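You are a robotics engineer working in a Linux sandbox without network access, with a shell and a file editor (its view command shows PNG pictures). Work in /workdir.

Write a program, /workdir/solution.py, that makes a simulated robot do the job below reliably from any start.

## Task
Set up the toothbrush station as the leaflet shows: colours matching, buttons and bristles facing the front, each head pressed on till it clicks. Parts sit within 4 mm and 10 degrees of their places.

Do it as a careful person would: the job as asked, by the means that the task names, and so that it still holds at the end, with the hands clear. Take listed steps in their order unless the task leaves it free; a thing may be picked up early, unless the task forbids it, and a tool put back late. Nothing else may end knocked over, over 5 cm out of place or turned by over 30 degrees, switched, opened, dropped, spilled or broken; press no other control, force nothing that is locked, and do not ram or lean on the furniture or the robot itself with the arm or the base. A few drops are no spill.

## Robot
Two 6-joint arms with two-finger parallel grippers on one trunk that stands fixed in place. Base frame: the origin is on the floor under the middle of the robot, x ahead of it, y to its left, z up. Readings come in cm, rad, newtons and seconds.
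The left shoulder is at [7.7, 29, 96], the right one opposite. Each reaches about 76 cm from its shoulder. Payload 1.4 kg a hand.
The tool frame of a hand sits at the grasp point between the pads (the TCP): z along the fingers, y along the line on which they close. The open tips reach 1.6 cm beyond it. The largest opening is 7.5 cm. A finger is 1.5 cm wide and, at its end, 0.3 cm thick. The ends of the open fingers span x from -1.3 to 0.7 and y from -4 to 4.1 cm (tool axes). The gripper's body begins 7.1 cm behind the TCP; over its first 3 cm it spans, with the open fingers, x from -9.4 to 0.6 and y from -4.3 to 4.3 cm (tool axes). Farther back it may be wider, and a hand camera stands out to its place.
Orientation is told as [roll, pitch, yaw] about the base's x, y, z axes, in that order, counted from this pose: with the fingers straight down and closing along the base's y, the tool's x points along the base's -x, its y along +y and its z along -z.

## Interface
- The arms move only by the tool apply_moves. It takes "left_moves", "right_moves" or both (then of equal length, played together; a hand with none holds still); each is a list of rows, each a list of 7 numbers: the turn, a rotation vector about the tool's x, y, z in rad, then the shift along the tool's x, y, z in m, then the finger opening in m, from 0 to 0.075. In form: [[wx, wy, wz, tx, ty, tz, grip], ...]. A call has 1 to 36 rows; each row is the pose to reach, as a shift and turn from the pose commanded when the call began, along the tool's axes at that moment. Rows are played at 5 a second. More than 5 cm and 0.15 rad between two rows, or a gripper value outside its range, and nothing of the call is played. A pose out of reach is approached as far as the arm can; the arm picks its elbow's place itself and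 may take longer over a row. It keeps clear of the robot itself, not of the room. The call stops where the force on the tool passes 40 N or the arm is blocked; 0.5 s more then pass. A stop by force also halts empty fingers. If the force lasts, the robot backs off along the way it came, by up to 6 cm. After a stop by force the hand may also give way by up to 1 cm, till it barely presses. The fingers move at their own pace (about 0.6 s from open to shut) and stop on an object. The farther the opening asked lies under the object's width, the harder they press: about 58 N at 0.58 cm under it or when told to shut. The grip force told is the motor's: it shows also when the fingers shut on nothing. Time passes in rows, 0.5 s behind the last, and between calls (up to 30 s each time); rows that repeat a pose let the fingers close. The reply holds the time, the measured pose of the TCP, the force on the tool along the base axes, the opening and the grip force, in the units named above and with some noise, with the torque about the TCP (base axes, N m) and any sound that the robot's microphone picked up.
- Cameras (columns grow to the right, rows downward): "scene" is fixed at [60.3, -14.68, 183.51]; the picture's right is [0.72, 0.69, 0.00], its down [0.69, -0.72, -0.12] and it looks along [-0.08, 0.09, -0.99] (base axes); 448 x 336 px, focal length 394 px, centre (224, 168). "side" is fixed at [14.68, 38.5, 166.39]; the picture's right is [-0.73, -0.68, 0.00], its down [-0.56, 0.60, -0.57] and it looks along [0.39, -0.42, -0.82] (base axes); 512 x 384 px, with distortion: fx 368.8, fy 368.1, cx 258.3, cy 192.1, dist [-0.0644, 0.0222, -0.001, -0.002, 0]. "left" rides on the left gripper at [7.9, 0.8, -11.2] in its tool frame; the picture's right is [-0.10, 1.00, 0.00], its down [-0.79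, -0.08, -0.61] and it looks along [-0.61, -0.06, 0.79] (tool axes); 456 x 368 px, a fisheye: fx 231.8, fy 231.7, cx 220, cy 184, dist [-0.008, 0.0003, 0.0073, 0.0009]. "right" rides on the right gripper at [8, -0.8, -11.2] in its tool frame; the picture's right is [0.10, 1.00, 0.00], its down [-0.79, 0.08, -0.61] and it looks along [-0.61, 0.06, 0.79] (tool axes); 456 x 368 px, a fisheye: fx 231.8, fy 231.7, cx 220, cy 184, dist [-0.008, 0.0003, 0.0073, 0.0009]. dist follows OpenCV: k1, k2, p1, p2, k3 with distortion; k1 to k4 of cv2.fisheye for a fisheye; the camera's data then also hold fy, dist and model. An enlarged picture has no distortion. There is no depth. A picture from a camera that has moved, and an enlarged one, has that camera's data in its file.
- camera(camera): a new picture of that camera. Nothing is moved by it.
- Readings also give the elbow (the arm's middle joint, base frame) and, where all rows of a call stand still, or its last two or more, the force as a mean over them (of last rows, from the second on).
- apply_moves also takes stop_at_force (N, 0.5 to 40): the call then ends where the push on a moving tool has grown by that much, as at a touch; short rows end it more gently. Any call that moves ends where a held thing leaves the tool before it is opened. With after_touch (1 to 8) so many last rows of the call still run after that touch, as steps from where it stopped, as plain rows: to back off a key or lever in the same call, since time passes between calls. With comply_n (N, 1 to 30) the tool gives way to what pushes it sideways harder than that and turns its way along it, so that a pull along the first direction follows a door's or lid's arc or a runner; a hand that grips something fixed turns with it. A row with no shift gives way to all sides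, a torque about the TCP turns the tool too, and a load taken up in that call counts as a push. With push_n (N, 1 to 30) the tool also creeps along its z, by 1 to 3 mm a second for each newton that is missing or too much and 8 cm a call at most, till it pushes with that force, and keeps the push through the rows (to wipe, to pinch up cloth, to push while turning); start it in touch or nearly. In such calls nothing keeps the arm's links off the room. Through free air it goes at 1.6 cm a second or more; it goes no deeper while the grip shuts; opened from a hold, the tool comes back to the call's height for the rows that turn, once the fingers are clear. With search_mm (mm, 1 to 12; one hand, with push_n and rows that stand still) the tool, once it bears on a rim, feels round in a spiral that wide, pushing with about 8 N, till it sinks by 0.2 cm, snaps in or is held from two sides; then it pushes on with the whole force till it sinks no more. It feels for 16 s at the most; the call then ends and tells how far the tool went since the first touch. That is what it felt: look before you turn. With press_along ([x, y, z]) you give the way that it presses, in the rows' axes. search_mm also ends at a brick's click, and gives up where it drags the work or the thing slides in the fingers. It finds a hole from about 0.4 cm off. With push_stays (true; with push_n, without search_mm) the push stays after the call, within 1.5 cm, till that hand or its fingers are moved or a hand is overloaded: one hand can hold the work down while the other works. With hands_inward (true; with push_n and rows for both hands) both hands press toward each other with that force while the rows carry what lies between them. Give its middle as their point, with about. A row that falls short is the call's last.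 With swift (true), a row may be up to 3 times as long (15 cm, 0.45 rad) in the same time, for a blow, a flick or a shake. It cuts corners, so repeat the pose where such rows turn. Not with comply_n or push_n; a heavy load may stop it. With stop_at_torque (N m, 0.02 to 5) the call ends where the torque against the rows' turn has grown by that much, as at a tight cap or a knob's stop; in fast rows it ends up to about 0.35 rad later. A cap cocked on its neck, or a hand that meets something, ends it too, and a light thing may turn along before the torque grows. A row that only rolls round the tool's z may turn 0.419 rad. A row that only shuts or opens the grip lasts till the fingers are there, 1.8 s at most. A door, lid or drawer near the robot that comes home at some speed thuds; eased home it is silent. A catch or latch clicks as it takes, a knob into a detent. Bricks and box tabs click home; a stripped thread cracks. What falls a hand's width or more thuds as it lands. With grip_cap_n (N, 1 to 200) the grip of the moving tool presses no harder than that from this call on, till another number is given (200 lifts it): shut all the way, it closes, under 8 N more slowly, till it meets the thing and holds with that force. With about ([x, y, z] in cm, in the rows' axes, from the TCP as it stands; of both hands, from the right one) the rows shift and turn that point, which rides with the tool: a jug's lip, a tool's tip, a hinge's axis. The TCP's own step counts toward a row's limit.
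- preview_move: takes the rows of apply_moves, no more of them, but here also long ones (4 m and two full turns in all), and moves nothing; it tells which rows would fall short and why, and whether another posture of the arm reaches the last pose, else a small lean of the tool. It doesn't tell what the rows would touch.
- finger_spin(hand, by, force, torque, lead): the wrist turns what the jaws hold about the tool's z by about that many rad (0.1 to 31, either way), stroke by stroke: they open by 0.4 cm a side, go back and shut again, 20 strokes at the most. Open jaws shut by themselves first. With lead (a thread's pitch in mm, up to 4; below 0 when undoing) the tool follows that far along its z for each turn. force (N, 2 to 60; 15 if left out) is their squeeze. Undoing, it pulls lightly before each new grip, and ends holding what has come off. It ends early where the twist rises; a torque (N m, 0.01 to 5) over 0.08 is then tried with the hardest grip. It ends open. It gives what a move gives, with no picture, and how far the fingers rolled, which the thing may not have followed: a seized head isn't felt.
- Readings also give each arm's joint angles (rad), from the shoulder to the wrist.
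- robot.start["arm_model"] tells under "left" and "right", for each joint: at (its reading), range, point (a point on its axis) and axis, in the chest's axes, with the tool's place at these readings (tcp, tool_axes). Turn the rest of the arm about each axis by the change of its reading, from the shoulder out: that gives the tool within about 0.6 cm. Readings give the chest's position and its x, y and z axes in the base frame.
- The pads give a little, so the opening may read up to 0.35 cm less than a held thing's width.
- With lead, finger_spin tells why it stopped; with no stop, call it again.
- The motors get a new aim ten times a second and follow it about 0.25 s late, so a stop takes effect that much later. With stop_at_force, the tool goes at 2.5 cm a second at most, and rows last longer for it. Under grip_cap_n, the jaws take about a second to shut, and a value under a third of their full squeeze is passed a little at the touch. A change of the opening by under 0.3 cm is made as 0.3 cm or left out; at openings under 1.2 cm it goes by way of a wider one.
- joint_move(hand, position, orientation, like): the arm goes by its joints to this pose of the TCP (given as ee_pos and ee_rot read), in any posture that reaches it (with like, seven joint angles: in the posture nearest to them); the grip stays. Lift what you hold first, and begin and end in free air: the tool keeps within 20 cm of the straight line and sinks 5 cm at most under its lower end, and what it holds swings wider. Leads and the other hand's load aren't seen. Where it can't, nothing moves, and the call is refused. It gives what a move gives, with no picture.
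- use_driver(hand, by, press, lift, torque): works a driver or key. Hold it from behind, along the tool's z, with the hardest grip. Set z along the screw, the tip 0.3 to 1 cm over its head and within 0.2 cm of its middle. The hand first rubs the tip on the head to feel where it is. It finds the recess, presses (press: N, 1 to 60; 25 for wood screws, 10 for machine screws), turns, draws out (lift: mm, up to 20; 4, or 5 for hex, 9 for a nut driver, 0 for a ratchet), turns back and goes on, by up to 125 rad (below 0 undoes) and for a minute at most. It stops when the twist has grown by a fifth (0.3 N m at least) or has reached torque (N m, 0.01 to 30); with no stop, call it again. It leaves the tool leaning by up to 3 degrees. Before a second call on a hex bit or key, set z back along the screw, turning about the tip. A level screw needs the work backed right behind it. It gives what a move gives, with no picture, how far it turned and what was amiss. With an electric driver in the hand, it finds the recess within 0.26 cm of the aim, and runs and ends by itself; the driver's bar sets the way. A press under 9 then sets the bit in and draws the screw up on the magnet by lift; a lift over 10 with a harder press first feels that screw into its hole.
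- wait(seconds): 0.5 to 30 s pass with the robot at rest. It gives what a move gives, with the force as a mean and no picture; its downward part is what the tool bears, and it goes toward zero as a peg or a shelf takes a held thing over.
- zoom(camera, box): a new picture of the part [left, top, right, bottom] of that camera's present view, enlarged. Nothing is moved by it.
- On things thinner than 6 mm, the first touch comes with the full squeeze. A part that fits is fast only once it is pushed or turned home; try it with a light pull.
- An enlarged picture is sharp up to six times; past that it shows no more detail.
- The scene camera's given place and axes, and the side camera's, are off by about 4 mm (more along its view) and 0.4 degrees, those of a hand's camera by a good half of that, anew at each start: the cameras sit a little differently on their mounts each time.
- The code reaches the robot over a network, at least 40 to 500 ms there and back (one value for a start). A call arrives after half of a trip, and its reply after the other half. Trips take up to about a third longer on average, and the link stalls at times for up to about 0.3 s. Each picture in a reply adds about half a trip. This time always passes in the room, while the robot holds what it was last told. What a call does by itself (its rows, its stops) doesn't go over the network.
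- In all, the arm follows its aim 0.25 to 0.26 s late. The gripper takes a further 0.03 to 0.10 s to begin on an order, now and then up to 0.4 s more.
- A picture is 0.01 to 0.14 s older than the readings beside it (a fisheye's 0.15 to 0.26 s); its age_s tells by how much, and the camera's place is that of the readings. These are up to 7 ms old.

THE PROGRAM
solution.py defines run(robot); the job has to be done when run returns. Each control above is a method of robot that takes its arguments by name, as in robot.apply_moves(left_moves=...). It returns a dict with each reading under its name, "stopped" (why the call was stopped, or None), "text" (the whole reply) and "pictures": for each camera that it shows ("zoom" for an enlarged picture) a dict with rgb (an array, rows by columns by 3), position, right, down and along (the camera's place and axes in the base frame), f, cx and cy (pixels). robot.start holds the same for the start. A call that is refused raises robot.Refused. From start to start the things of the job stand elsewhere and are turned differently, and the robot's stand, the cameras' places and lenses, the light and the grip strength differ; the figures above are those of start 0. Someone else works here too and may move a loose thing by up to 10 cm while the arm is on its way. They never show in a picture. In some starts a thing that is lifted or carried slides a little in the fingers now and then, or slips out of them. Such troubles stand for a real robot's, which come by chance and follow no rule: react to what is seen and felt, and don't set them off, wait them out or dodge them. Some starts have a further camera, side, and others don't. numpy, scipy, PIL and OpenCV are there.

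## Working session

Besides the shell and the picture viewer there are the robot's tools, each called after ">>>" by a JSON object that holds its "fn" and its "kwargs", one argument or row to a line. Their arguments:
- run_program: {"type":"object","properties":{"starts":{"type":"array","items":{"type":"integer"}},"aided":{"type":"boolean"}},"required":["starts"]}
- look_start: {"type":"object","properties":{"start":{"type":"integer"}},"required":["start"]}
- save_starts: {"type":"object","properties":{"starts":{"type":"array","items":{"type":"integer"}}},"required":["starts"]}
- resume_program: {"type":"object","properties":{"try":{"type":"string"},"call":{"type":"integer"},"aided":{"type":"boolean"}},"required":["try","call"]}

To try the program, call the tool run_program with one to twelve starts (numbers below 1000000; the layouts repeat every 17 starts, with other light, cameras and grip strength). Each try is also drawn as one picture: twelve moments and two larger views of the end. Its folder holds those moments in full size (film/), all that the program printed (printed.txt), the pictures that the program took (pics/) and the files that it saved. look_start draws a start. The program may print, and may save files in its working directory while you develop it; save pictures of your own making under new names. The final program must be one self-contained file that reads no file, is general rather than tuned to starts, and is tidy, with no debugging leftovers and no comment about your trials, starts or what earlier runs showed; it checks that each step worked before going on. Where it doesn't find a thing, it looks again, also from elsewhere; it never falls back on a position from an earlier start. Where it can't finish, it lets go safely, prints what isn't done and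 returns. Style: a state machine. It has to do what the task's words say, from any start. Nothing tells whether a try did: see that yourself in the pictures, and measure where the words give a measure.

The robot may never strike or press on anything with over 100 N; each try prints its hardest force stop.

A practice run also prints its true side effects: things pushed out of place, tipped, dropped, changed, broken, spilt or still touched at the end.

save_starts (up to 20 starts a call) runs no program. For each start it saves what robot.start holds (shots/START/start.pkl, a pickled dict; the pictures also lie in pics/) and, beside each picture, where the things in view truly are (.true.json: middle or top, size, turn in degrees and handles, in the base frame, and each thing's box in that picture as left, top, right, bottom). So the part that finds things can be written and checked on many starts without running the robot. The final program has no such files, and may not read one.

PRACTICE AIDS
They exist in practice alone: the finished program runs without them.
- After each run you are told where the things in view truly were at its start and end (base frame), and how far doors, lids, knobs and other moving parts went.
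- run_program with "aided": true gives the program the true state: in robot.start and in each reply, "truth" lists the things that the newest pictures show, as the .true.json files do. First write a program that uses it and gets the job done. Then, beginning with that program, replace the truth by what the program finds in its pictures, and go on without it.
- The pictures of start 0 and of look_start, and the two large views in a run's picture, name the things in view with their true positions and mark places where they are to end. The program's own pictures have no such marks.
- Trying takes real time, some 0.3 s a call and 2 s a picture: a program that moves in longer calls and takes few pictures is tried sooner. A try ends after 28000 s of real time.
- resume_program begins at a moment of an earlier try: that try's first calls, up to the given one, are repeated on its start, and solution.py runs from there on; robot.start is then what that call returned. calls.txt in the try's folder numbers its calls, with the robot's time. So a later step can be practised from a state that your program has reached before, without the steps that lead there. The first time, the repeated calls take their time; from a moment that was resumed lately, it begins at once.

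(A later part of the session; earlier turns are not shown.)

View /workdir/tmp/end0.png

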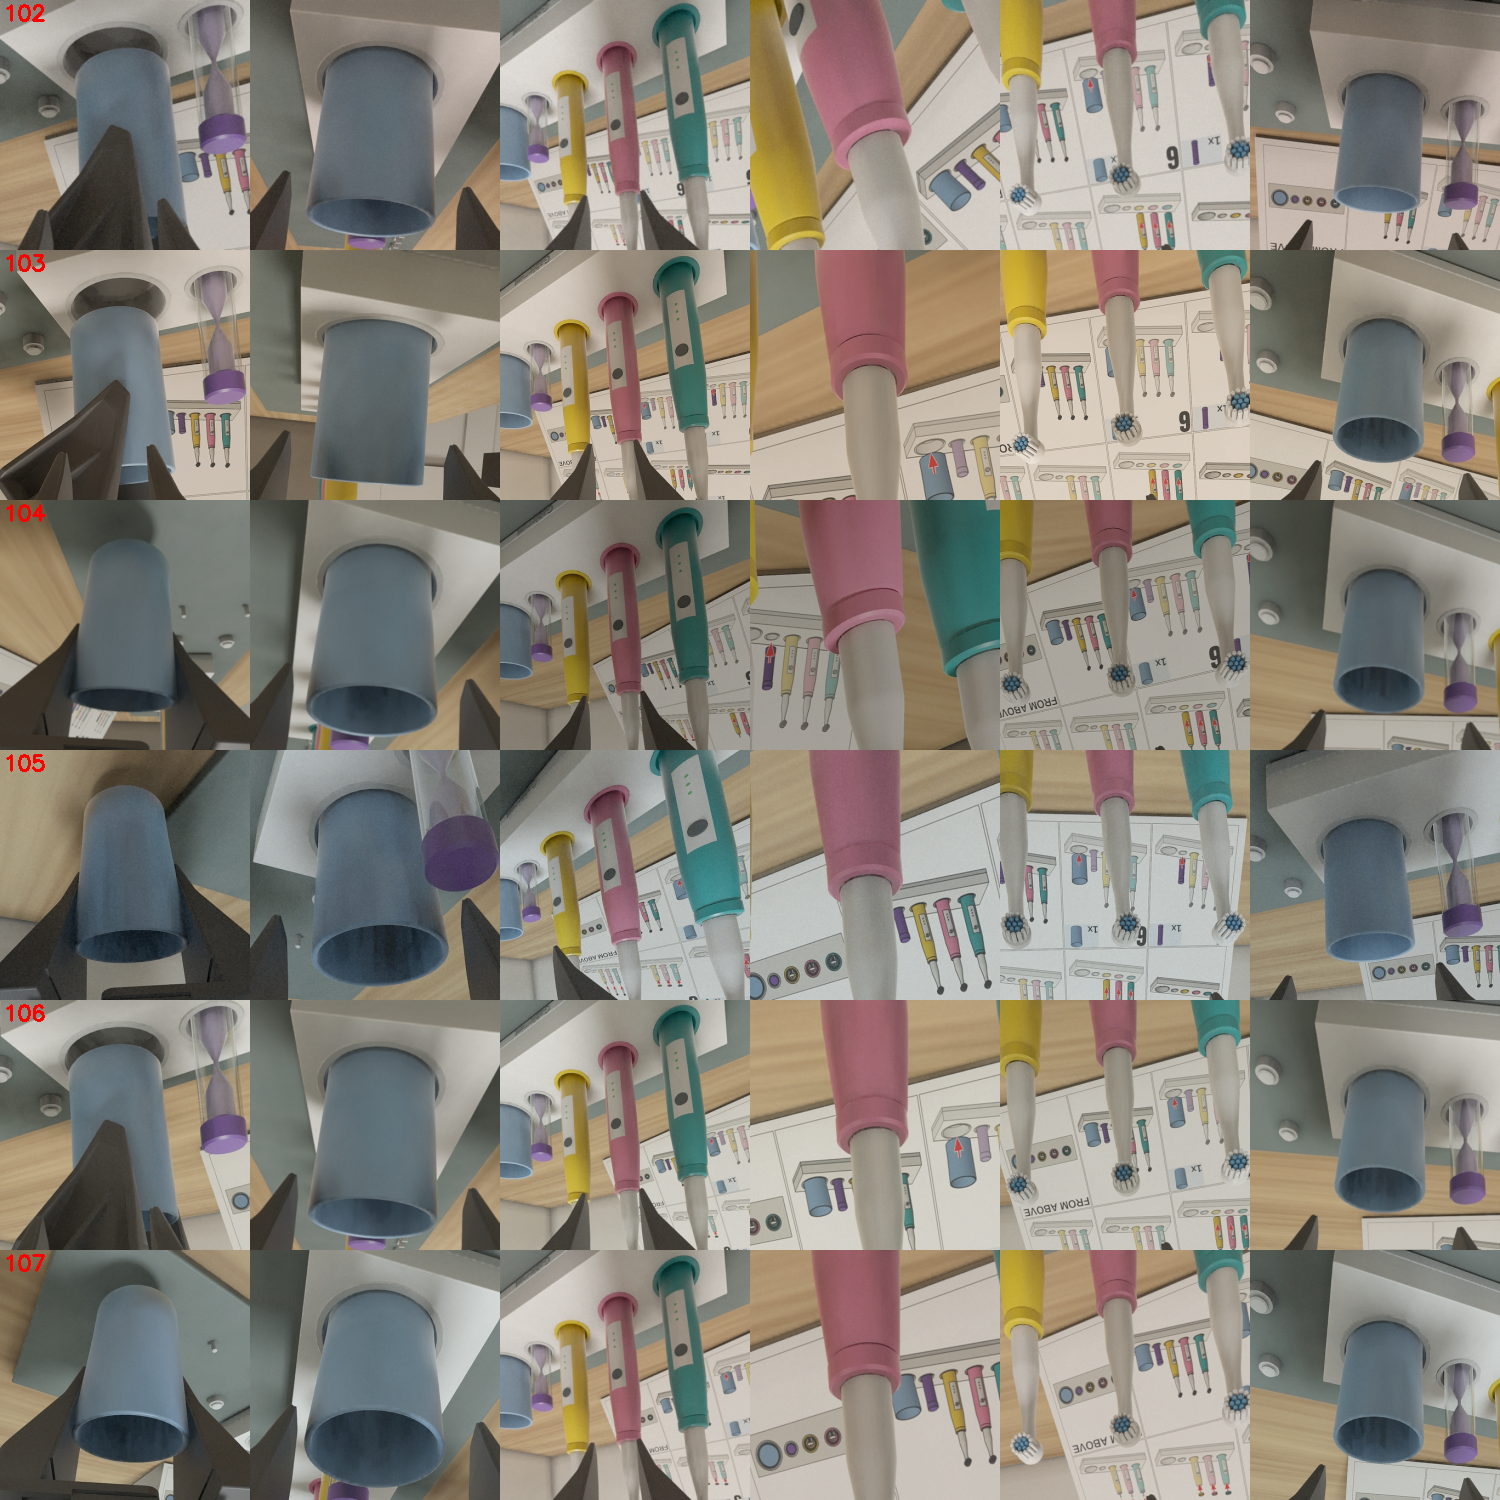

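View /workdir/tmp/end1.png

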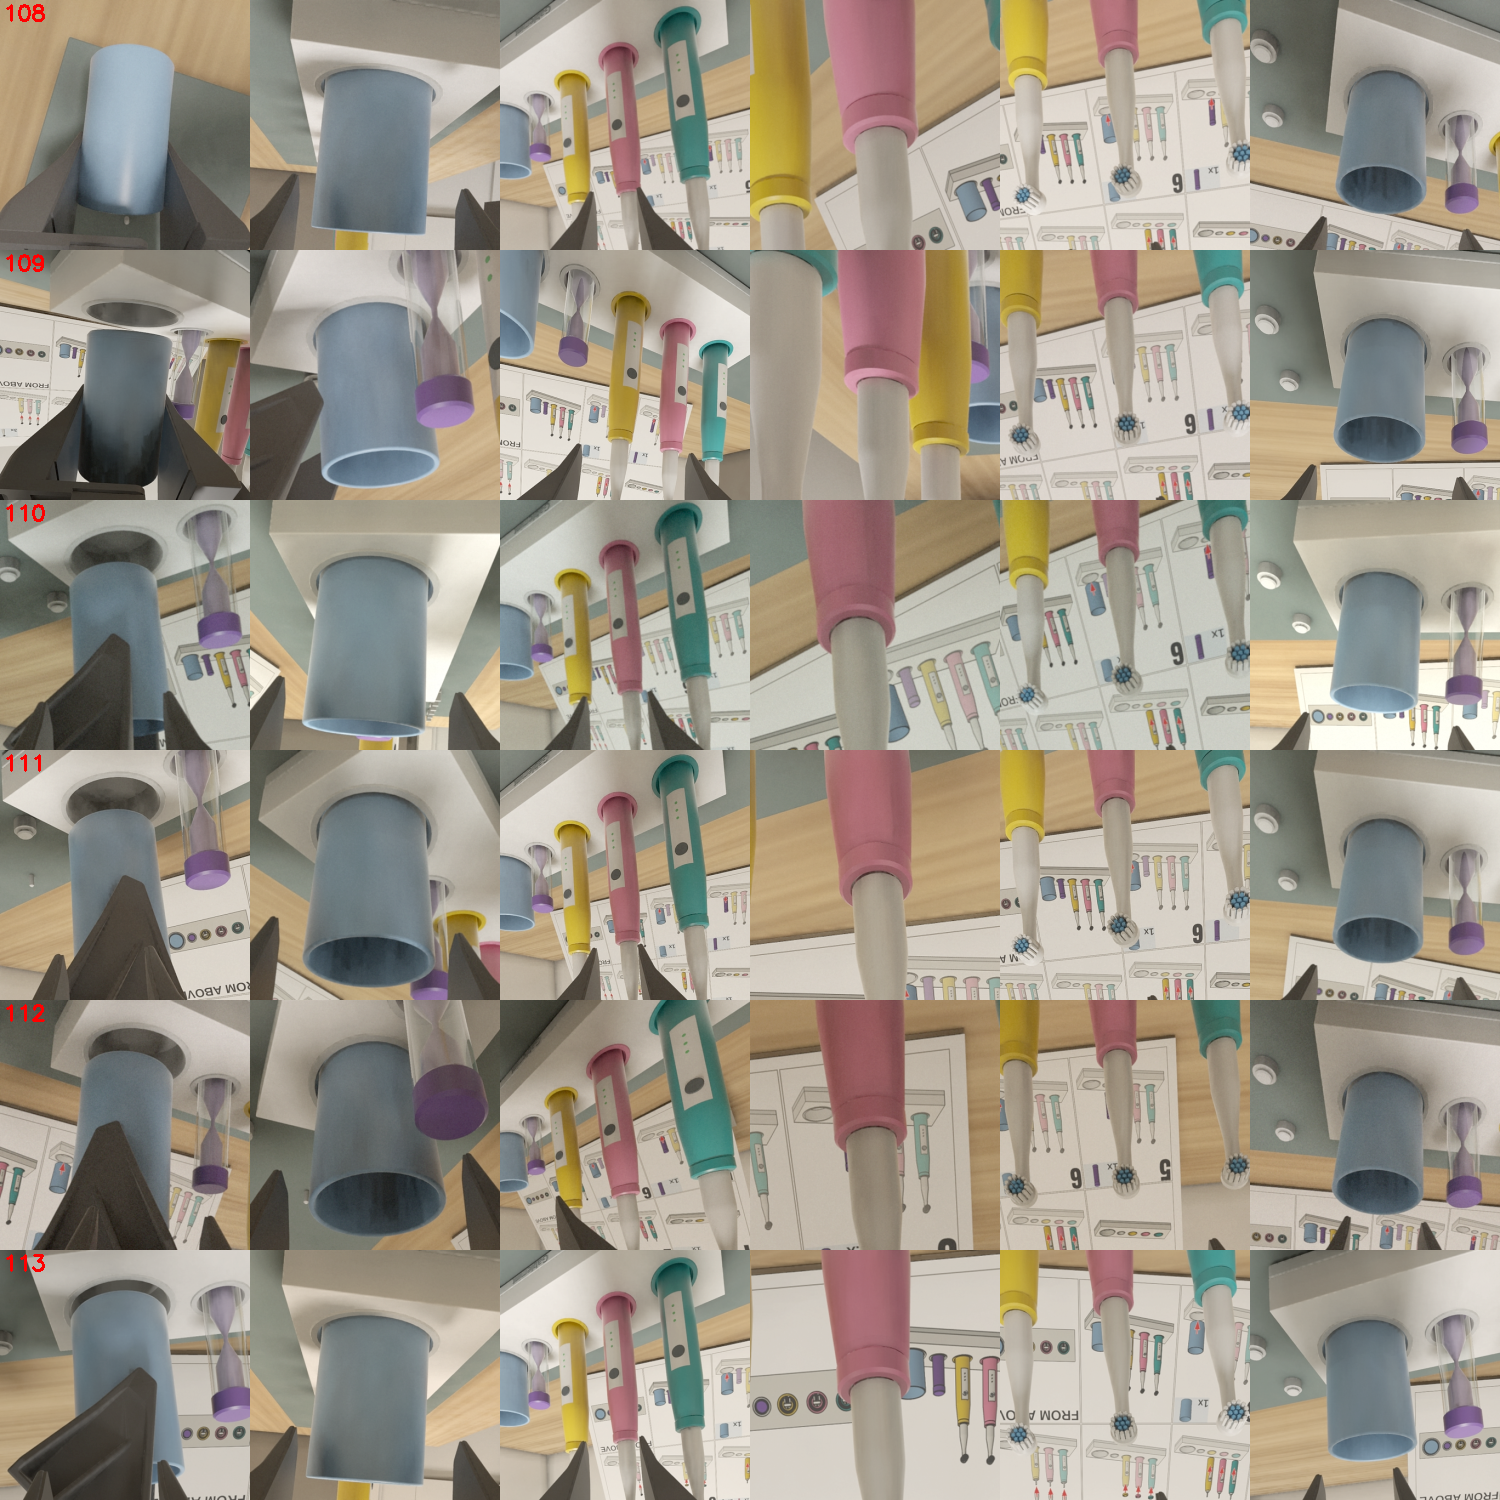

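>>> {"fn": "run_program", "kwargs": {
  "starts": [114,115,116,117,118,119,120,121,123,125,127,130]
}}

```text
start 114: the program ran to its end; ended at 1159 s after 686 calls; force stops 0; side effects: none; picture: runs/033_start114/film.png
truly, at the start (base frame, cm): toothbrush handle middle [48.0, 31.4, 77.0], turned -90.0 degrees; name ring middle [42.0, -14.5, 76.5], turned -90.0 degrees; toothbrush handle middle [48.0, 25.2, 77.0], turned -90.0 degrees; name ring middle [54.0, -14.5, 76.5], turned -90.0 degrees; toothbrush handle middle [48.0, 37.6, 77.0], turned -90.0 degrees; name ring middle [48.0, -14.5, 76.5], turned -90.0 degrees; sand timer middle [33.0, -11.8, 75.1], turned -91.0 degrees; rinsing beaker middle [66.2, -17.2, 76.7], turned -91.0 degrees; brush head middle [53.8, -21.0, 78.9], turned -80.0 degrees; brush head middle [47.8, -21.0, 78.9], turned -98.0 degrees; brush head middle [41.8, -21.0, 78.9], turned -86.0 degrees; toothbrush station middle [47.0, 4.0, 76.7], turned -90.0 degrees; toothbrush board middle [48.0, 4.0, 75.4], turned -90.0 degrees; toothbrush leaflet middle [72.9, 13.5, 87.3], turned -98.0 degrees
truly, at the end (base frame, cm): toothbrush handle middle [47.6, 14.6, 84.3], turned -90.0 degrees; name ring middle [47.5, 14.6, 90.1], turned -45.0 degrees; toothbrush handle middle [47.7, 9.2, 84.3], turned -91.0 degrees; name ring middle [47.7, 9.2, 90.1], turned -40.0 degrees; toothbrush handle middle [47.7, 4.1, 84.3], turned -91.0 degrees; name ring middle [47.7, 4.0, 90.1], turned -74.0 degrees; sand timer middle [47.7, -0.5, 80.5], turned -111.0 degrees; rinsing beaker middle [47.7, -6.0, 80.6], turned -113.0 degrees; brush head middle [47.5, 4.1, 94.2], turned -89.0 degrees; brush head middle [47.5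, 9.2, 94.2], turned -89.0 degrees; brush head middle [47.4, 14.6, 94.2], turned -88.0 degrees; bathroom door middle [0.0, 71.9, 99.9], turned to 0.0 degrees (shut 0.0, open 100.0)
truly, parts that move: bathroom door turns from 0 (shut) to 100 (open) degrees: 0 at the start, 0 to 0 on the way, 0 at the end
The station is set up.

start 115: the program ran to its end; ended at 938 s after 636 calls; force stops 0; side effects: none; picture: runs/033_start115/film.png
truly, at the start (base frame, cm): toothbrush handle middle [43.0, 36.4, 77.0], turned -90.0 degrees; name ring middle [37.0, -9.5, 76.5], turned -90.0 degrees; toothbrush handle middle [43.0, 30.2, 77.0], turned -90.0 degrees; name ring middle [49.0, -9.5, 76.5], turned -90.0 degrees; toothbrush handle middle [43.0, 42.6, 77.0], turned -90.0 degrees; name ring middle [43.0, -9.5, 76.5], turned -90.0 degrees; sand timer middle [45.1, -25.7, 79.5], turned -46.0 degrees; rinsing beaker middle [34.0, -22.2, 79.6], turned -36.0 degrees; brush head middle [48.8, -16.0, 78.9], turned -80.0 degrees; brush head middle [42.8, -16.0, 78.9], turned -98.0 degrees; brush head middle [36.8, -16.0, 78.9], turned -86.0 degrees; toothbrush station middle [42.0, 9.0, 76.7], turned -90.0 degrees; toothbrush board middle [43.0, 9.0, 75.4], turned -90.0 degrees; toothbrush leaflet middle [67.1, 20.6, 87.3], turned -95.0 degrees
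truly, at the end (base frame, cm): toothbrush handle middle [42.6, 19.5, 84.3], turned -90.0 degrees; name ring middle [42.6, 19.5, 90.1], turned -163.0 degrees; toothbrush handle middle [42.6, 14.3, 84.3], turned -88.0 degrees; name ring middle [42.6, 14.3, 90.1], turned -124.0 degrees; toothbrush handle middle [42.6, 9.0, 84.3], turned -91.0 degrees; name ring middle [42.5, 9.0, 90.1], turned -98.0 degrees; sand timer middle [42.7, 4.5, 80.5], turned 24.0 degrees; rinsing beaker middle [42.7, -1.0, 80.6], turned 37.0 degrees; brush head middle [42.4, 14.3, 94.2], turned -92.0 degrees; brush head middle [42.4, 9.0, 94.2], turned -90.0 degrees; brush head middle [42.4, 19.5, 94.2], turned -91.0 degrees
The station is set up.

start 116: the program ran to its end; ended at 1275 s after 770 calls; force stops 0; side effects: none; picture: runs/033_start116/film.png
truly, at the start (base frame, cm): toothbrush handle middle [48.0, 31.4, 77.0], turned -90.0 degrees; name ring middle [42.0, -14.5, 76.5], turned -90.0 degrees; toothbrush handle middle [48.0, 25.2, 77.0], turned -90.0 degrees; name ring middle [54.0, -14.5, 76.5], turned -90.0 degrees; toothbrush handle middle [48.0, 37.6, 77.0], turned -90.0 degrees; name ring middle [48.0, -14.5, 76.5], turned -90.0 degrees; sand timer middle [55.5, -30.6, 79.5], turned 45.0 degrees; rinsing beaker middle [46.8, -31.1, 79.6], turned -179.0 degrees; brush head middle [53.8, -21.0, 78.9], turned -80.0 degrees; brush head middle [47.8, -21.0, 78.9], turned -98.0 degrees; brush head middle [41.8, -21.0, 78.9], turned -86.0 degrees; toothbrush station middle [47.0, 4.0, 76.7], turned -90.0 degrees; toothbrush board middle [48.0, 4.0, 75.4], turned -90.0 degrees
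truly, at the end (base frame, cm): toothbrush handle middle [47.7, 14.5, 84.3], turned -90.0 degrees; name ring middle [47.7, 14.5, 90.1], turned -132.0 degrees; toothbrush handle middle [47.7, 9.3, 84.3], turned -91.0 degrees; name ring middle [47.7, 9.2, 90.1], turned 13.0 degrees; toothbrush handle middle [47.7, 4.0, 84.3], turned -91.0 degrees; name ring middle [47.6, 4.0, 90.1], turned -73.0 degrees; sand timer middle [47.6, -0.5, 80.5], turned -167.0 degrees; rinsing beaker middle [47.6, -6.0, 80.6], turned -48.0 degrees; brush head middle [47.4, 4.0, 94.2], turned -90.0 degrees; brush head middle [47.5, 9.3, 94.2], turned -89.0 degrees; brush head middle [47.5, 14.5, 94.2], turned -92.0 degrees; bathroom door middle [0.0, 71.9, 99.9], turned to 0.0 degrees (shut 0.0, open 100.0)
truly, parts that move: bathroom door turns from 0 (shut) to 100 (open) degrees: 0 at the start, 0 to 0 on the way, 0 at the end
The station is set up.

start 117: the program ran to its end; ended at 1289 s after 767 calls; force stops 0; side effects: none; picture: runs/033_start117/film.png
truly, at the start (base frame, cm): toothbrush handle middle [53.0, 26.4, 77.0], turned -90.0 degrees; name ring middle [47.0, -19.5, 76.5], turned -90.0 degrees; toothbrush handle middle [53.0, 20.2, 77.0], turned -90.0 degrees; name ring middle [59.0, -19.5, 76.5], turned -90.0 degrees; toothbrush handle middle [53.0, 32.6, 77.0], turned -90.0 degrees; name ring middle [53.0, -19.5, 76.5], turned -90.0 degrees; sand timer middle [49.2, -30.7, 79.5], turned -98.0 degrees; rinsing beaker middle [40.1, -34.1, 78.4], turned 12.0 degrees; brush head middle [58.8, -26.0, 78.9], turned -80.0 degrees; brush head middle [52.8, -26.0, 78.9], turned -98.0 degrees; brush head middle [46.8, -26.0, 78.9], turned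 -86.0 degrees; toothbrush station middle [52.0, -1.0, 76.7], turned -90.0 degrees; toothbrush board middle [53.0, -1.0, 75.4], turned -90.0 degrees
truly, at the end (base frame, cm): toothbrush handle middle [52.7, 9.5, 84.3], turned -90.0 degrees; name ring middle [52.6, 9.4, 90.1], turned -154.0 degrees; toothbrush handle middle [52.5, 4.2, 84.3], turned -90.0 degrees; name ring middle [52.5, 4.2, 90.1], turned -4.0 degrees; toothbrush handle middle [52.7, -1.0, 84.3], turned -88.0 degrees; name ring middle [52.7, -0.9, 90.1], turned -68.0 degrees; sand timer middle [52.7, -5.5, 80.5], turned 56.0 degrees; rinsing beaker middle [52.7, -10.9, 80.6], turned 127.0 degrees; brush head middle [52.5, -0.9, 94.2], turned -92.0 degrees; brush head middle [52.3, 4.2, 94.2], turned -91.0 degrees; brush head middle [52.4, 9.5, 94.2], turned -91.0 degrees; bathroom door middle [5.0, 66.9, 99.9], turned to 0.0 degrees (shut 0.0, open 100.0)
truly, parts that move: bathroom door turns from 0 (shut) to 100 (open) degrees: 0 at the start, 0 to 0 on the way, 0 at the end
The station is set up.

start 118: the program ran to its end; ended at 1089 s after 670 calls; force stops 0; side effects: none; picture: runs/033_start118/film.png
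truly, at the start (base frame, cm): toothbrush handle middle [48.0, 26.4, 77.0], turned -90.0 degrees; name ring middle [42.0, -19.5, 76.5], turned -90.0 degrees; toothbrush handle middle [48.0, 20.2, 77.0], turned -90.0 degrees; name ring middle [54.0, -19.5, 76.5], turned -90.0 degrees; toothbrush handle middle [48.0, 32.6, 77.0], turned -90.0 degrees; name ring middle [48.0, -19.5, 76.5], turned -90.0 degrees; sand timer middle [56.4, -30.2, 79.5], turned 16.0 degrees; rinsing beaker middle [34.9, -30.0, 78.4], turned 74.0 degrees; brush head middle [53.8, -26.0, 78.9], turned -80.0 degrees; brush head middle [47.8, -26.0, 78.9], turned -98.0 degrees; brush head middle [41.8, -26.0, 78.9], turned -86.0 degrees; toothbrush station middle [47.0, -1.0, 76.7], turned -90.0 degrees; toothbrush board middle [48.0, -1.0, 75.4], turned -90.0 degrees
truly, at the end (base frame, cm): toothbrush handle middle [47.6, 9.5, 84.3], turned -89.0 degrees; name ring middle [47.7, 9.5, 90.1], turned -89.0 degrees; toothbrush handle middle [47.6, 4.2, 84.3], turned -90.0 degrees; name ring middle [47.6, 4.2, 90.1], turned -17.0 degrees; toothbrush handle middle [47.7, -0.9, 84.3], turned -88.0 degrees; name ring middle [47.6, -0.9, 90.1], turned -61.0 degrees; sand timer middle [47.7, -5.4, 80.5], turned 137.0 degrees; rinsing beaker middle [47.7, -10.9, 80.6], turned -135.0 degrees; brush head middle [47.4, 4.2, 94.2], turned -94.0 degrees; brush head middle [47.5, -0.9, 94.2], turned -90.0 degrees; brush head middle [47.4, 9.4, 94.2], turned -62.0 degrees; bathroom door middle [0.0, 66.9, 99.9], turned to 0.0 degrees (shut 0.0, open 100.0)
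truly, parts that move: bathroom door turns from 0 (shut) to 100 (open) degrees: 0 at the start, 0 to 0 on the way, 0 at the end
Not done: head for the teal handle

start 119: the program ran to its end; ended at 1209 s after 791 calls; force stops 0; side effects: none; picture: runs/033_start119/film.png
truly, at the start (base frame, cm): toothbrush handle middle [53.0, 26.4, 77.0], turned -90.0 degrees; name ring middle [47.0, -19.5, 76.5], turned -90.0 degrees; toothbrush handle middle [53.0, 20.2, 77.0], turned -90.0 degrees; name ring middle [59.0, -19.5, 76.5], turned -90.0 degrees; toothbrush handle middle [53.0, 32.6, 77.0], turned -90.0 degrees; name ring middle [53.0, -19.5, 76.5], turned -90.0 degrees; sand timer middle [64.8, -32.9, 78.3], turned -176.0 degrees; rinsing beaker middle [49.3, -31.9, 79.6], turned -19.0 degrees; brush head middle [58.8, -26.0, 78.9], turned -80.0 degrees; brush head middle [52.8, -26.0, 78.9], turned -98.0 degrees; brush head middle [46.8, -26.0, 78.9], turned -86.0 degrees; toothbrush station middle [52.0, -1.0, 76.7], turned -90.0 degrees; toothbrush board middle [53.0, -1.0, 75.4], turned -90.0 degrees
truly, at the end (base frame, cm): toothbrush handle middle [52.6, 9.6, 84.3], turned -89.0 degrees; name ring middle [52.6, 9.6, 90.1], turned -70.0 degrees; toothbrush handle middle [52.6, 4.2, 84.3], turned -90.0 degrees; name ring middle [52.7, 4.2, 90.1], turned -6.0 degrees; toothbrush handle middle [52.7, -0.9, 84.3], turned -91.0 degrees; name ring middle [52.7, -0.9, 90.1], turned -4.0 degrees; sand timer middle [52.6, -5.4, 80.5], turned -28.0 degrees; rinsing beaker middle [52.6, -11.1, 80.6], turned 114.0 degrees; brush head middle [52.5, -0.9, 94.2], turned -90.0 degrees; brush head middle [52.4, 4.2, 94.2], turned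 -93.0 degrees; brush head middle [52.4, 9.6, 94.2], turned -90.0 degrees; bathroom door middle [5.0, 66.9, 99.9], turned to 0.0 degrees (shut 0.0, open 100.0)
truly, parts that move: bathroom door turns from 0 (shut) to 100 (open) degrees: 0 at the start, 0 to 0 on the way, 0 at the end
The station is set up.

start 120: the program ran to its end; ended at 1060 s after 678 calls; force stops 0; side effects: none; picture: runs/033_start120/film.png
truly, at the start (base frame, cm): toothbrush handle middle [48.0, 36.4, 77.0], turned -90.0 degrees; name ring middle [42.0, -9.5, 76.5], turned -90.0 degrees; toothbrush handle middle [48.0, 30.2, 77.0], turned -90.0 degrees; name ring middle [54.0, -9.5, 76.5], turned -90.0 degrees; toothbrush handle middle [48.0, 42.6, 77.0], turned -90.0 degrees; name ring middle [48.0, -9.5, 76.5], turned -90.0 degrees; sand timer middle [35.4, -26.5, 78.3], turned 125.0 degrees; rinsing beaker middle [65.9, -30.4, 76.7], turned 87.0 degrees; brush head middle [53.8, -16.0, 78.9], turned -80.0 degrees; brush head middle [47.8, -16.0, 78.9], turned -98.0 degrees; brush head middle [41.8, -16.0, 78.9], turned -86.0 degrees; toothbrush station middle [47.0, 9.0, 76.7], turned -90.0 degrees; toothbrush board middle [48.0, 9.0, 75.4], turned -90.0 degrees
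truly, at the end (base frame, cm): toothbrush handle middle [47.6, 19.5, 84.3], turned -91.0 degrees; name ring middle [47.6, 19.5, 90.1], turned 17.0 degrees; toothbrush handle middle [47.6, 14.3, 84.3], turned -93.0 degrees; name ring middle [47.6, 14.3, 90.1], turned -154.0 degrees; toothbrush handle middle [47.6, 9.1, 84.3], turned -91.0 degrees; name ring middle [47.5, 9.2, 90.1], turned -56.0 degrees; sand timer middle [47.6, 4.5, 80.5], turned 144.0 degrees; rinsing beaker middle [47.5, -1.0, 80.6], turned -162.0 degrees; brush head middle [47.4, 19.5, 94.2], turned -90.0 degrees; brush head middle [47.4, 14.3, 94.2], turned -91.0 degrees; brush head middle [47.3, 9.1, 94.2], turned -90.0 degrees
The station is set up.

start 121: the program ran to its end; ended at 1230 s after 836 calls; force stops 0; side effects: none; picture: runs/033_start121/film.png
truly, at the start (base frame, cm): toothbrush handle middle [48.0, 36.4, 77.0], turned -90.0 degrees; name ring middle [42.0, -9.5, 76.5], turned -90.0 degrees; toothbrush handle middle [48.0, 30.2, 77.0], turned -90.0 degrees; name ring middle [54.0, -9.5, 76.5], turned -90.0 degrees; toothbrush handle middle [48.0, 42.6, 77.0], turned -90.0 degrees; name ring middle [48.0, -9.5, 76.5], turned -90.0 degrees; sand timer middle [62.6, -9.9, 75.1], turned 91.0 degrees; rinsing beaker middle [46.9, -24.1, 79.6], turned 69.0 degrees; brush head middle [53.8, -16.0, 78.9], turned -80.0 degrees; brush head middle [47.8, -16.0, 78.9], turned -98.0 degrees; brush head middle [41.8, -16.0, 78.9], turned -86.0 degrees; toothbrush station middle [47.0, 9.0, 76.7], turned -90.0 degrees; toothbrush board middle [48.0, 9.0, 75.4], turned -90.0 degrees; toothbrush leaflet middle [76.2, 17.2, 87.3], turned -70.0 degrees
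truly, at the end (base frame, cm): toothbrush handle middle [47.8, 19.4, 84.3], turned -90.0 degrees; name ring middle [47.9, 19.4, 90.1], turned -72.0 degrees; toothbrush handle middle [47.8, 14.2, 84.3], turned -91.0 degrees; name ring middle [47.7, 14.2, 90.1], turned -138.0 degrees; toothbrush handle middle [47.8, 9.1, 84.3], turned -91.0 degrees; name ring middle [47.8, 9.1, 90.1], turned -111.0 degrees; sand timer middle [47.7, 4.5, 80.5], turned -151.0 degrees; rinsing beaker middle [47.7, -1.1, 80.6], turned 57.0 degrees; brush head middle [47.6, 9.1, 94.2], turned -89.0 degrees; brush head middle [47.6, 14.2, 94.2], turned -92.0 degrees; brush head middle [47.6, 19.4, 94.2], turned -90.0 degrees; bathroom door middle [0.0, 76.9, 99.9], turned to 0.0 degrees (shut 0.0, open 100.0)
truly, parts that move: bathroom door turns from 0 (shut) to 100 (open) degrees: 0 at the start, 0 to 0 on the way, 0 at the end
Setback: stopped in row 7 (left hand): the held thing left the tool; the commanded pose is now the measured one
Setback: the fingers did not shut on the yellow handle
Setback: there is no clear path for the right arm
The station is set up.

start 123: the program ran to its end; ended at 785 s after 423 calls; force stops 0; side effects: none; picture: runs/033_start123/film.png
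truly, at the start (base frame, cm): toothbrush handle middle [53.0, 26.4, 77.0], turned -90.0 degrees; name ring middle [47.0, -19.5, 76.5], turned -90.0 degrees; toothbrush handle middle [53.0, 20.2, 77.0], turned -90.0 degrees; name ring middle [59.0, -19.5, 76.5], turned -90.0 degrees; toothbrush handle middle [53.0, 32.6, 77.0], turned -90.0 degrees; name ring middle [53.0, -19.5, 76.5], turned -90.0 degrees; sand timer middle [68.0, -27.9, 75.1], turned 89.0 degrees; rinsing beaker middle [38.8, -26.3, 78.4], turned 46.0 degrees; brush head middle [58.8, -26.0, 78.9], turned -80.0 degrees; brush head middle [52.8, -26.0, 78.9], turned -98.0 degrees; brush head middle [46.8, -26.0, 78.9], turned -86.0 degrees; toothbrush station middle [52.0, -1.0, 76.7], turned -90.0 degrees; toothbrush board middle [53.0, -1.0, 75.4], turned -90.0 degrees
truly, at the end (base frame, cm): toothbrush handle middle [52.7, 9.4, 84.3], turned -88.0 degrees; name ring middle [47.0, -19.5, 76.5], turned -89.0 degrees; toothbrush handle middle [52.7, 4.3, 84.3], turned -90.0 degrees; name ring middle [59.0, -19.5, 76.5], turned -90.0 degrees; toothbrush handle middle [51.8, 53.4, 75.3], turned 88.0 degrees; name ring middle [53.0, -19.5, 76.5], turned -90.0 degrees; sand timer middle [68.0, -27.9, 75.1], turned 89.0 degrees; rinsing beaker middle [38.8, -26.3, 78.4], turned 46.0 degrees; brush head middle [58.8, -26.0, 78.9], turned -80.0 degrees; brush head middle [52.8, -26.0, 78.9], turned -98.0 degrees; brush head middle [46.8, -26.0, 78.9], turned -86.0 degrees; bathroom door middle [5.0, 66.9, 99.9], turned to 0.0 degrees (shut 0.0, open 100.0)
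truly, parts that move: bathroom door turns from 0 (shut) to 100 (open) degrees: 0 at the start, 0 to 0 on the way, 0 at the end
Setback: stopped in row 1 (left hand): the held thing left the tool; the commanded pose is now the measured one
Setback: stopped in row 5 (left hand): the held thing left the tool; the commanded pose is now the measured one
Not done: yellow handle, ring for the teal handle, ring for the pink handle, ring for the yellow handle, head for the teal handle, head for the pink handle, head for the yellow handle, timer, beaker

start 125: the program ran to its end; ended at 1168 s after 727 calls; force stops 0; side effects: none; picture: runs/033_start125/film.png
truly, at the start (base frame, cm): toothbrush handle middle [43.0, 36.4, 77.0], turned -90.0 degrees; name ring middle [37.0, -9.5, 76.5], turned -90.0 degrees; toothbrush handle middle [43.0, 30.2, 77.0], turned -90.0 degrees; name ring middle [49.0, -9.5, 76.5], turned -90.0 degrees; toothbrush handle middle [43.0, 42.6, 77.0], turned -90.0 degrees; name ring middle [43.0, -9.5, 76.5], turned -90.0 degrees; sand timer middle [41.5, -24.4, 79.5], turned -146.0 degrees; rinsing beaker middle [59.9, -13.0, 78.4], turned -173.0 degrees; brush head middle [48.8, -16.0, 78.9], turned -80.0 degrees; brush head middle [42.8, -16.0, 78.9], turned -98.0 degrees; brush head middle [36.8, -16.0, 78.9], turned -86.0 degrees; toothbrush station middle [42.0, 9.0, 76.7], turned -90.0 degrees; toothbrush board middle [43.0, 9.0, 75.4], turned -90.0 degrees
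truly, at the end (base frame, cm): toothbrush handle middle [42.7, 19.5, 84.3], turned -91.0 degrees; name ring middle [42.6, 19.5, 90.1], turned -141.0 degrees; toothbrush handle middle [42.6, 14.3, 84.3], turned -90.0 degrees; name ring middle [42.6, 14.3, 90.1], turned -44.0 degrees; toothbrush handle middle [42.7, 9.1, 84.3], turned -90.0 degrees; name ring middle [42.7, 9.1, 90.1], turned -147.0 degrees; sand timer middle [42.6, 4.6, 80.5], turned -41.0 degrees; rinsing beaker middle [42.6, -0.9, 80.6], turned -168.0 degrees; brush head middle [42.3, 14.3, 94.2], turned -89.0 degrees; brush head middle [42.5, 9.1, 94.2], turned -90.0 degrees; brush head middle [42.5, 19.5, 94.2], turned -91.0 degrees; toothbrush station middle [42.0, 9.0, 76.7], turned -90.0 degrees
Setback: the beaker has slipped
Setback: stopped in row 1 (right hand): the held thing left the tool; the commanded pose is now the measured one
Setback: stopped in row 19 (right hand): the held thing left the tool; the commanded pose is now the measured one
The station is set up.

start 127: the program ran to its end; ended at 1227 s after 755 calls; force stops 0; side effects: none; picture: runs/033_start127/film.png
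truly, at the start (base frame, cm): toothbrush handle middle [58.0, 26.4, 77.0], turned -90.0 degrees; name ring middle [52.0, -19.5, 76.5], turned -90.0 degrees; toothbrush handle middle [58.0, 20.2, 77.0], turned -90.0 degrees; name ring middle [64.0, -19.5, 76.5], turned -90.0 degrees; toothbrush handle middle [58.0, 32.6, 77.0], turned -90.0 degrees; name ring middle [58.0, -19.5, 76.5], turned -90.0 degrees; sand timer middle [44.5, -29.0, 78.3], turned 19.0 degrees; rinsing beaker middle [65.6, -34.2, 79.6], turned 5.0 degrees; brush head middle [63.8, -26.0, 78.9], turned -80.0 degrees; brush head middle [57.8, -26.0, 78.9], turned -98.0 degrees; brush head middle [51.8, -26.0, 78.9], turned -86.0 degrees; bathroom door middle [10.0, 66.9, 99.9], turned to 0.0 degrees (shut 0.0, open 100.0)
truly, at the end (base frame, cm): toothbrush handle middle [57.7, 9.4, 84.3], turned -90.0 degrees; name ring middle [57.7, 9.5, 90.1], turned -8.0 degrees; toothbrush handle middle [57.7, 4.3, 84.3], turned -88.0 degrees; name ring middle [57.6, 4.4, 90.1], turned -67.0 degrees; toothbrush handle middle [57.7, -0.9, 84.3], turned -90.0 degrees; name ring middle [57.7, -0.9, 90.1], turned -17.0 degrees; sand timer middle [57.7, -5.5, 80.5], turned 90.0 degrees; rinsing beaker middle [57.7, -11.0, 80.6], turned 93.0 degrees; brush head middle [57.4, -0.9, 94.2], turned -90.0 degrees; brush head middle [57.5, 4.4, 94.2], turned -91.0 degrees; brush head middle [57.5, 9.4, 94.2], turned -88.0 degrees; bathroom door middle [10.0, 66.9, 99.9], turned to 0.0 degrees (shut 0.0, open 100.0)
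truly, parts that move: bathroom door turns from 0 (shut) to 100 (open) degrees: 0 at the start, 0 to 0 on the way, 0 at the end
The station is set up.

start 130: the program ran to its end; ended at 1562 s after 802 calls; force stops 0; side effects: none; picture: runs/033_start130/film.png
truly, at the start (base frame, cm): toothbrush handle middle [53.0, 41.4, 77.0], turned -90.0 degrees; name ring middle [47.0, -4.5, 76.5], turned -90.0 degrees; toothbrush handle middle [53.0, 35.2, 77.0], turned -90.0 degrees; name ring middle [59.0, -4.5, 76.5], turned -90.0 degrees; toothbrush handle middle [53.0, 47.6, 77.0], turned -90.0 degrees; name ring middle [53.0, -4.5, 76.5], turned -90.0 degrees; sand timer middle [38.7, -8.3, 75.1], turned -90.0 degrees; rinsing beaker middle [51.4, -16.6, 79.6], turned -103.0 degrees; brush head middle [58.8, -11.0, 78.9], turned -80.0 degrees; brush head middle [52.8, -11.0, 78.9], turned -98.0 degrees; brush head middle [46.8, -11.0, 78.9], turned -86.0 degrees; toothbrush station middle [52.0, 14.0, 76.7], turned -90.0 degrees; toothbrush board middle [53.0, 14.0, 75.4], turned -90.0 degrees
truly, at the end (base frame, cm): toothbrush handle middle [52.6, 24.6, 84.3], turned -91.0 degrees; name ring middle [52.6, 24.5, 90.1], turned -115.0 degrees; toothbrush handle middle [52.6, 19.3, 84.3], turned -91.0 degrees; name ring middle [52.6, 19.2, 90.1], turned -19.0 degrees; toothbrush handle middle [52.6, 14.2, 84.3], turned -91.0 degrees; name ring middle [52.6, 14.2, 90.1], turned -133.0 degrees; sand timer middle [52.7, 9.5, 80.5], turned 117.0 degrees; rinsing beaker middle [52.6, 4.0, 80.6], turned -58.0 degrees; brush head middle [52.4, 14.2, 94.2], turned -90.0 degrees; brush head middle [52.4, 19.3, 94.2], turned -89.0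 degrees; brush head middle [52.4, 24.6, 94.2], turned -89.0 degrees
Setback: stopped in row 7 (left hand): the held thing left the tool; the commanded pose is now the measured one
Setback: stopped in row 5 (left hand): the held thing left the tool; the commanded pose is now the measured one
The station is set up.
```

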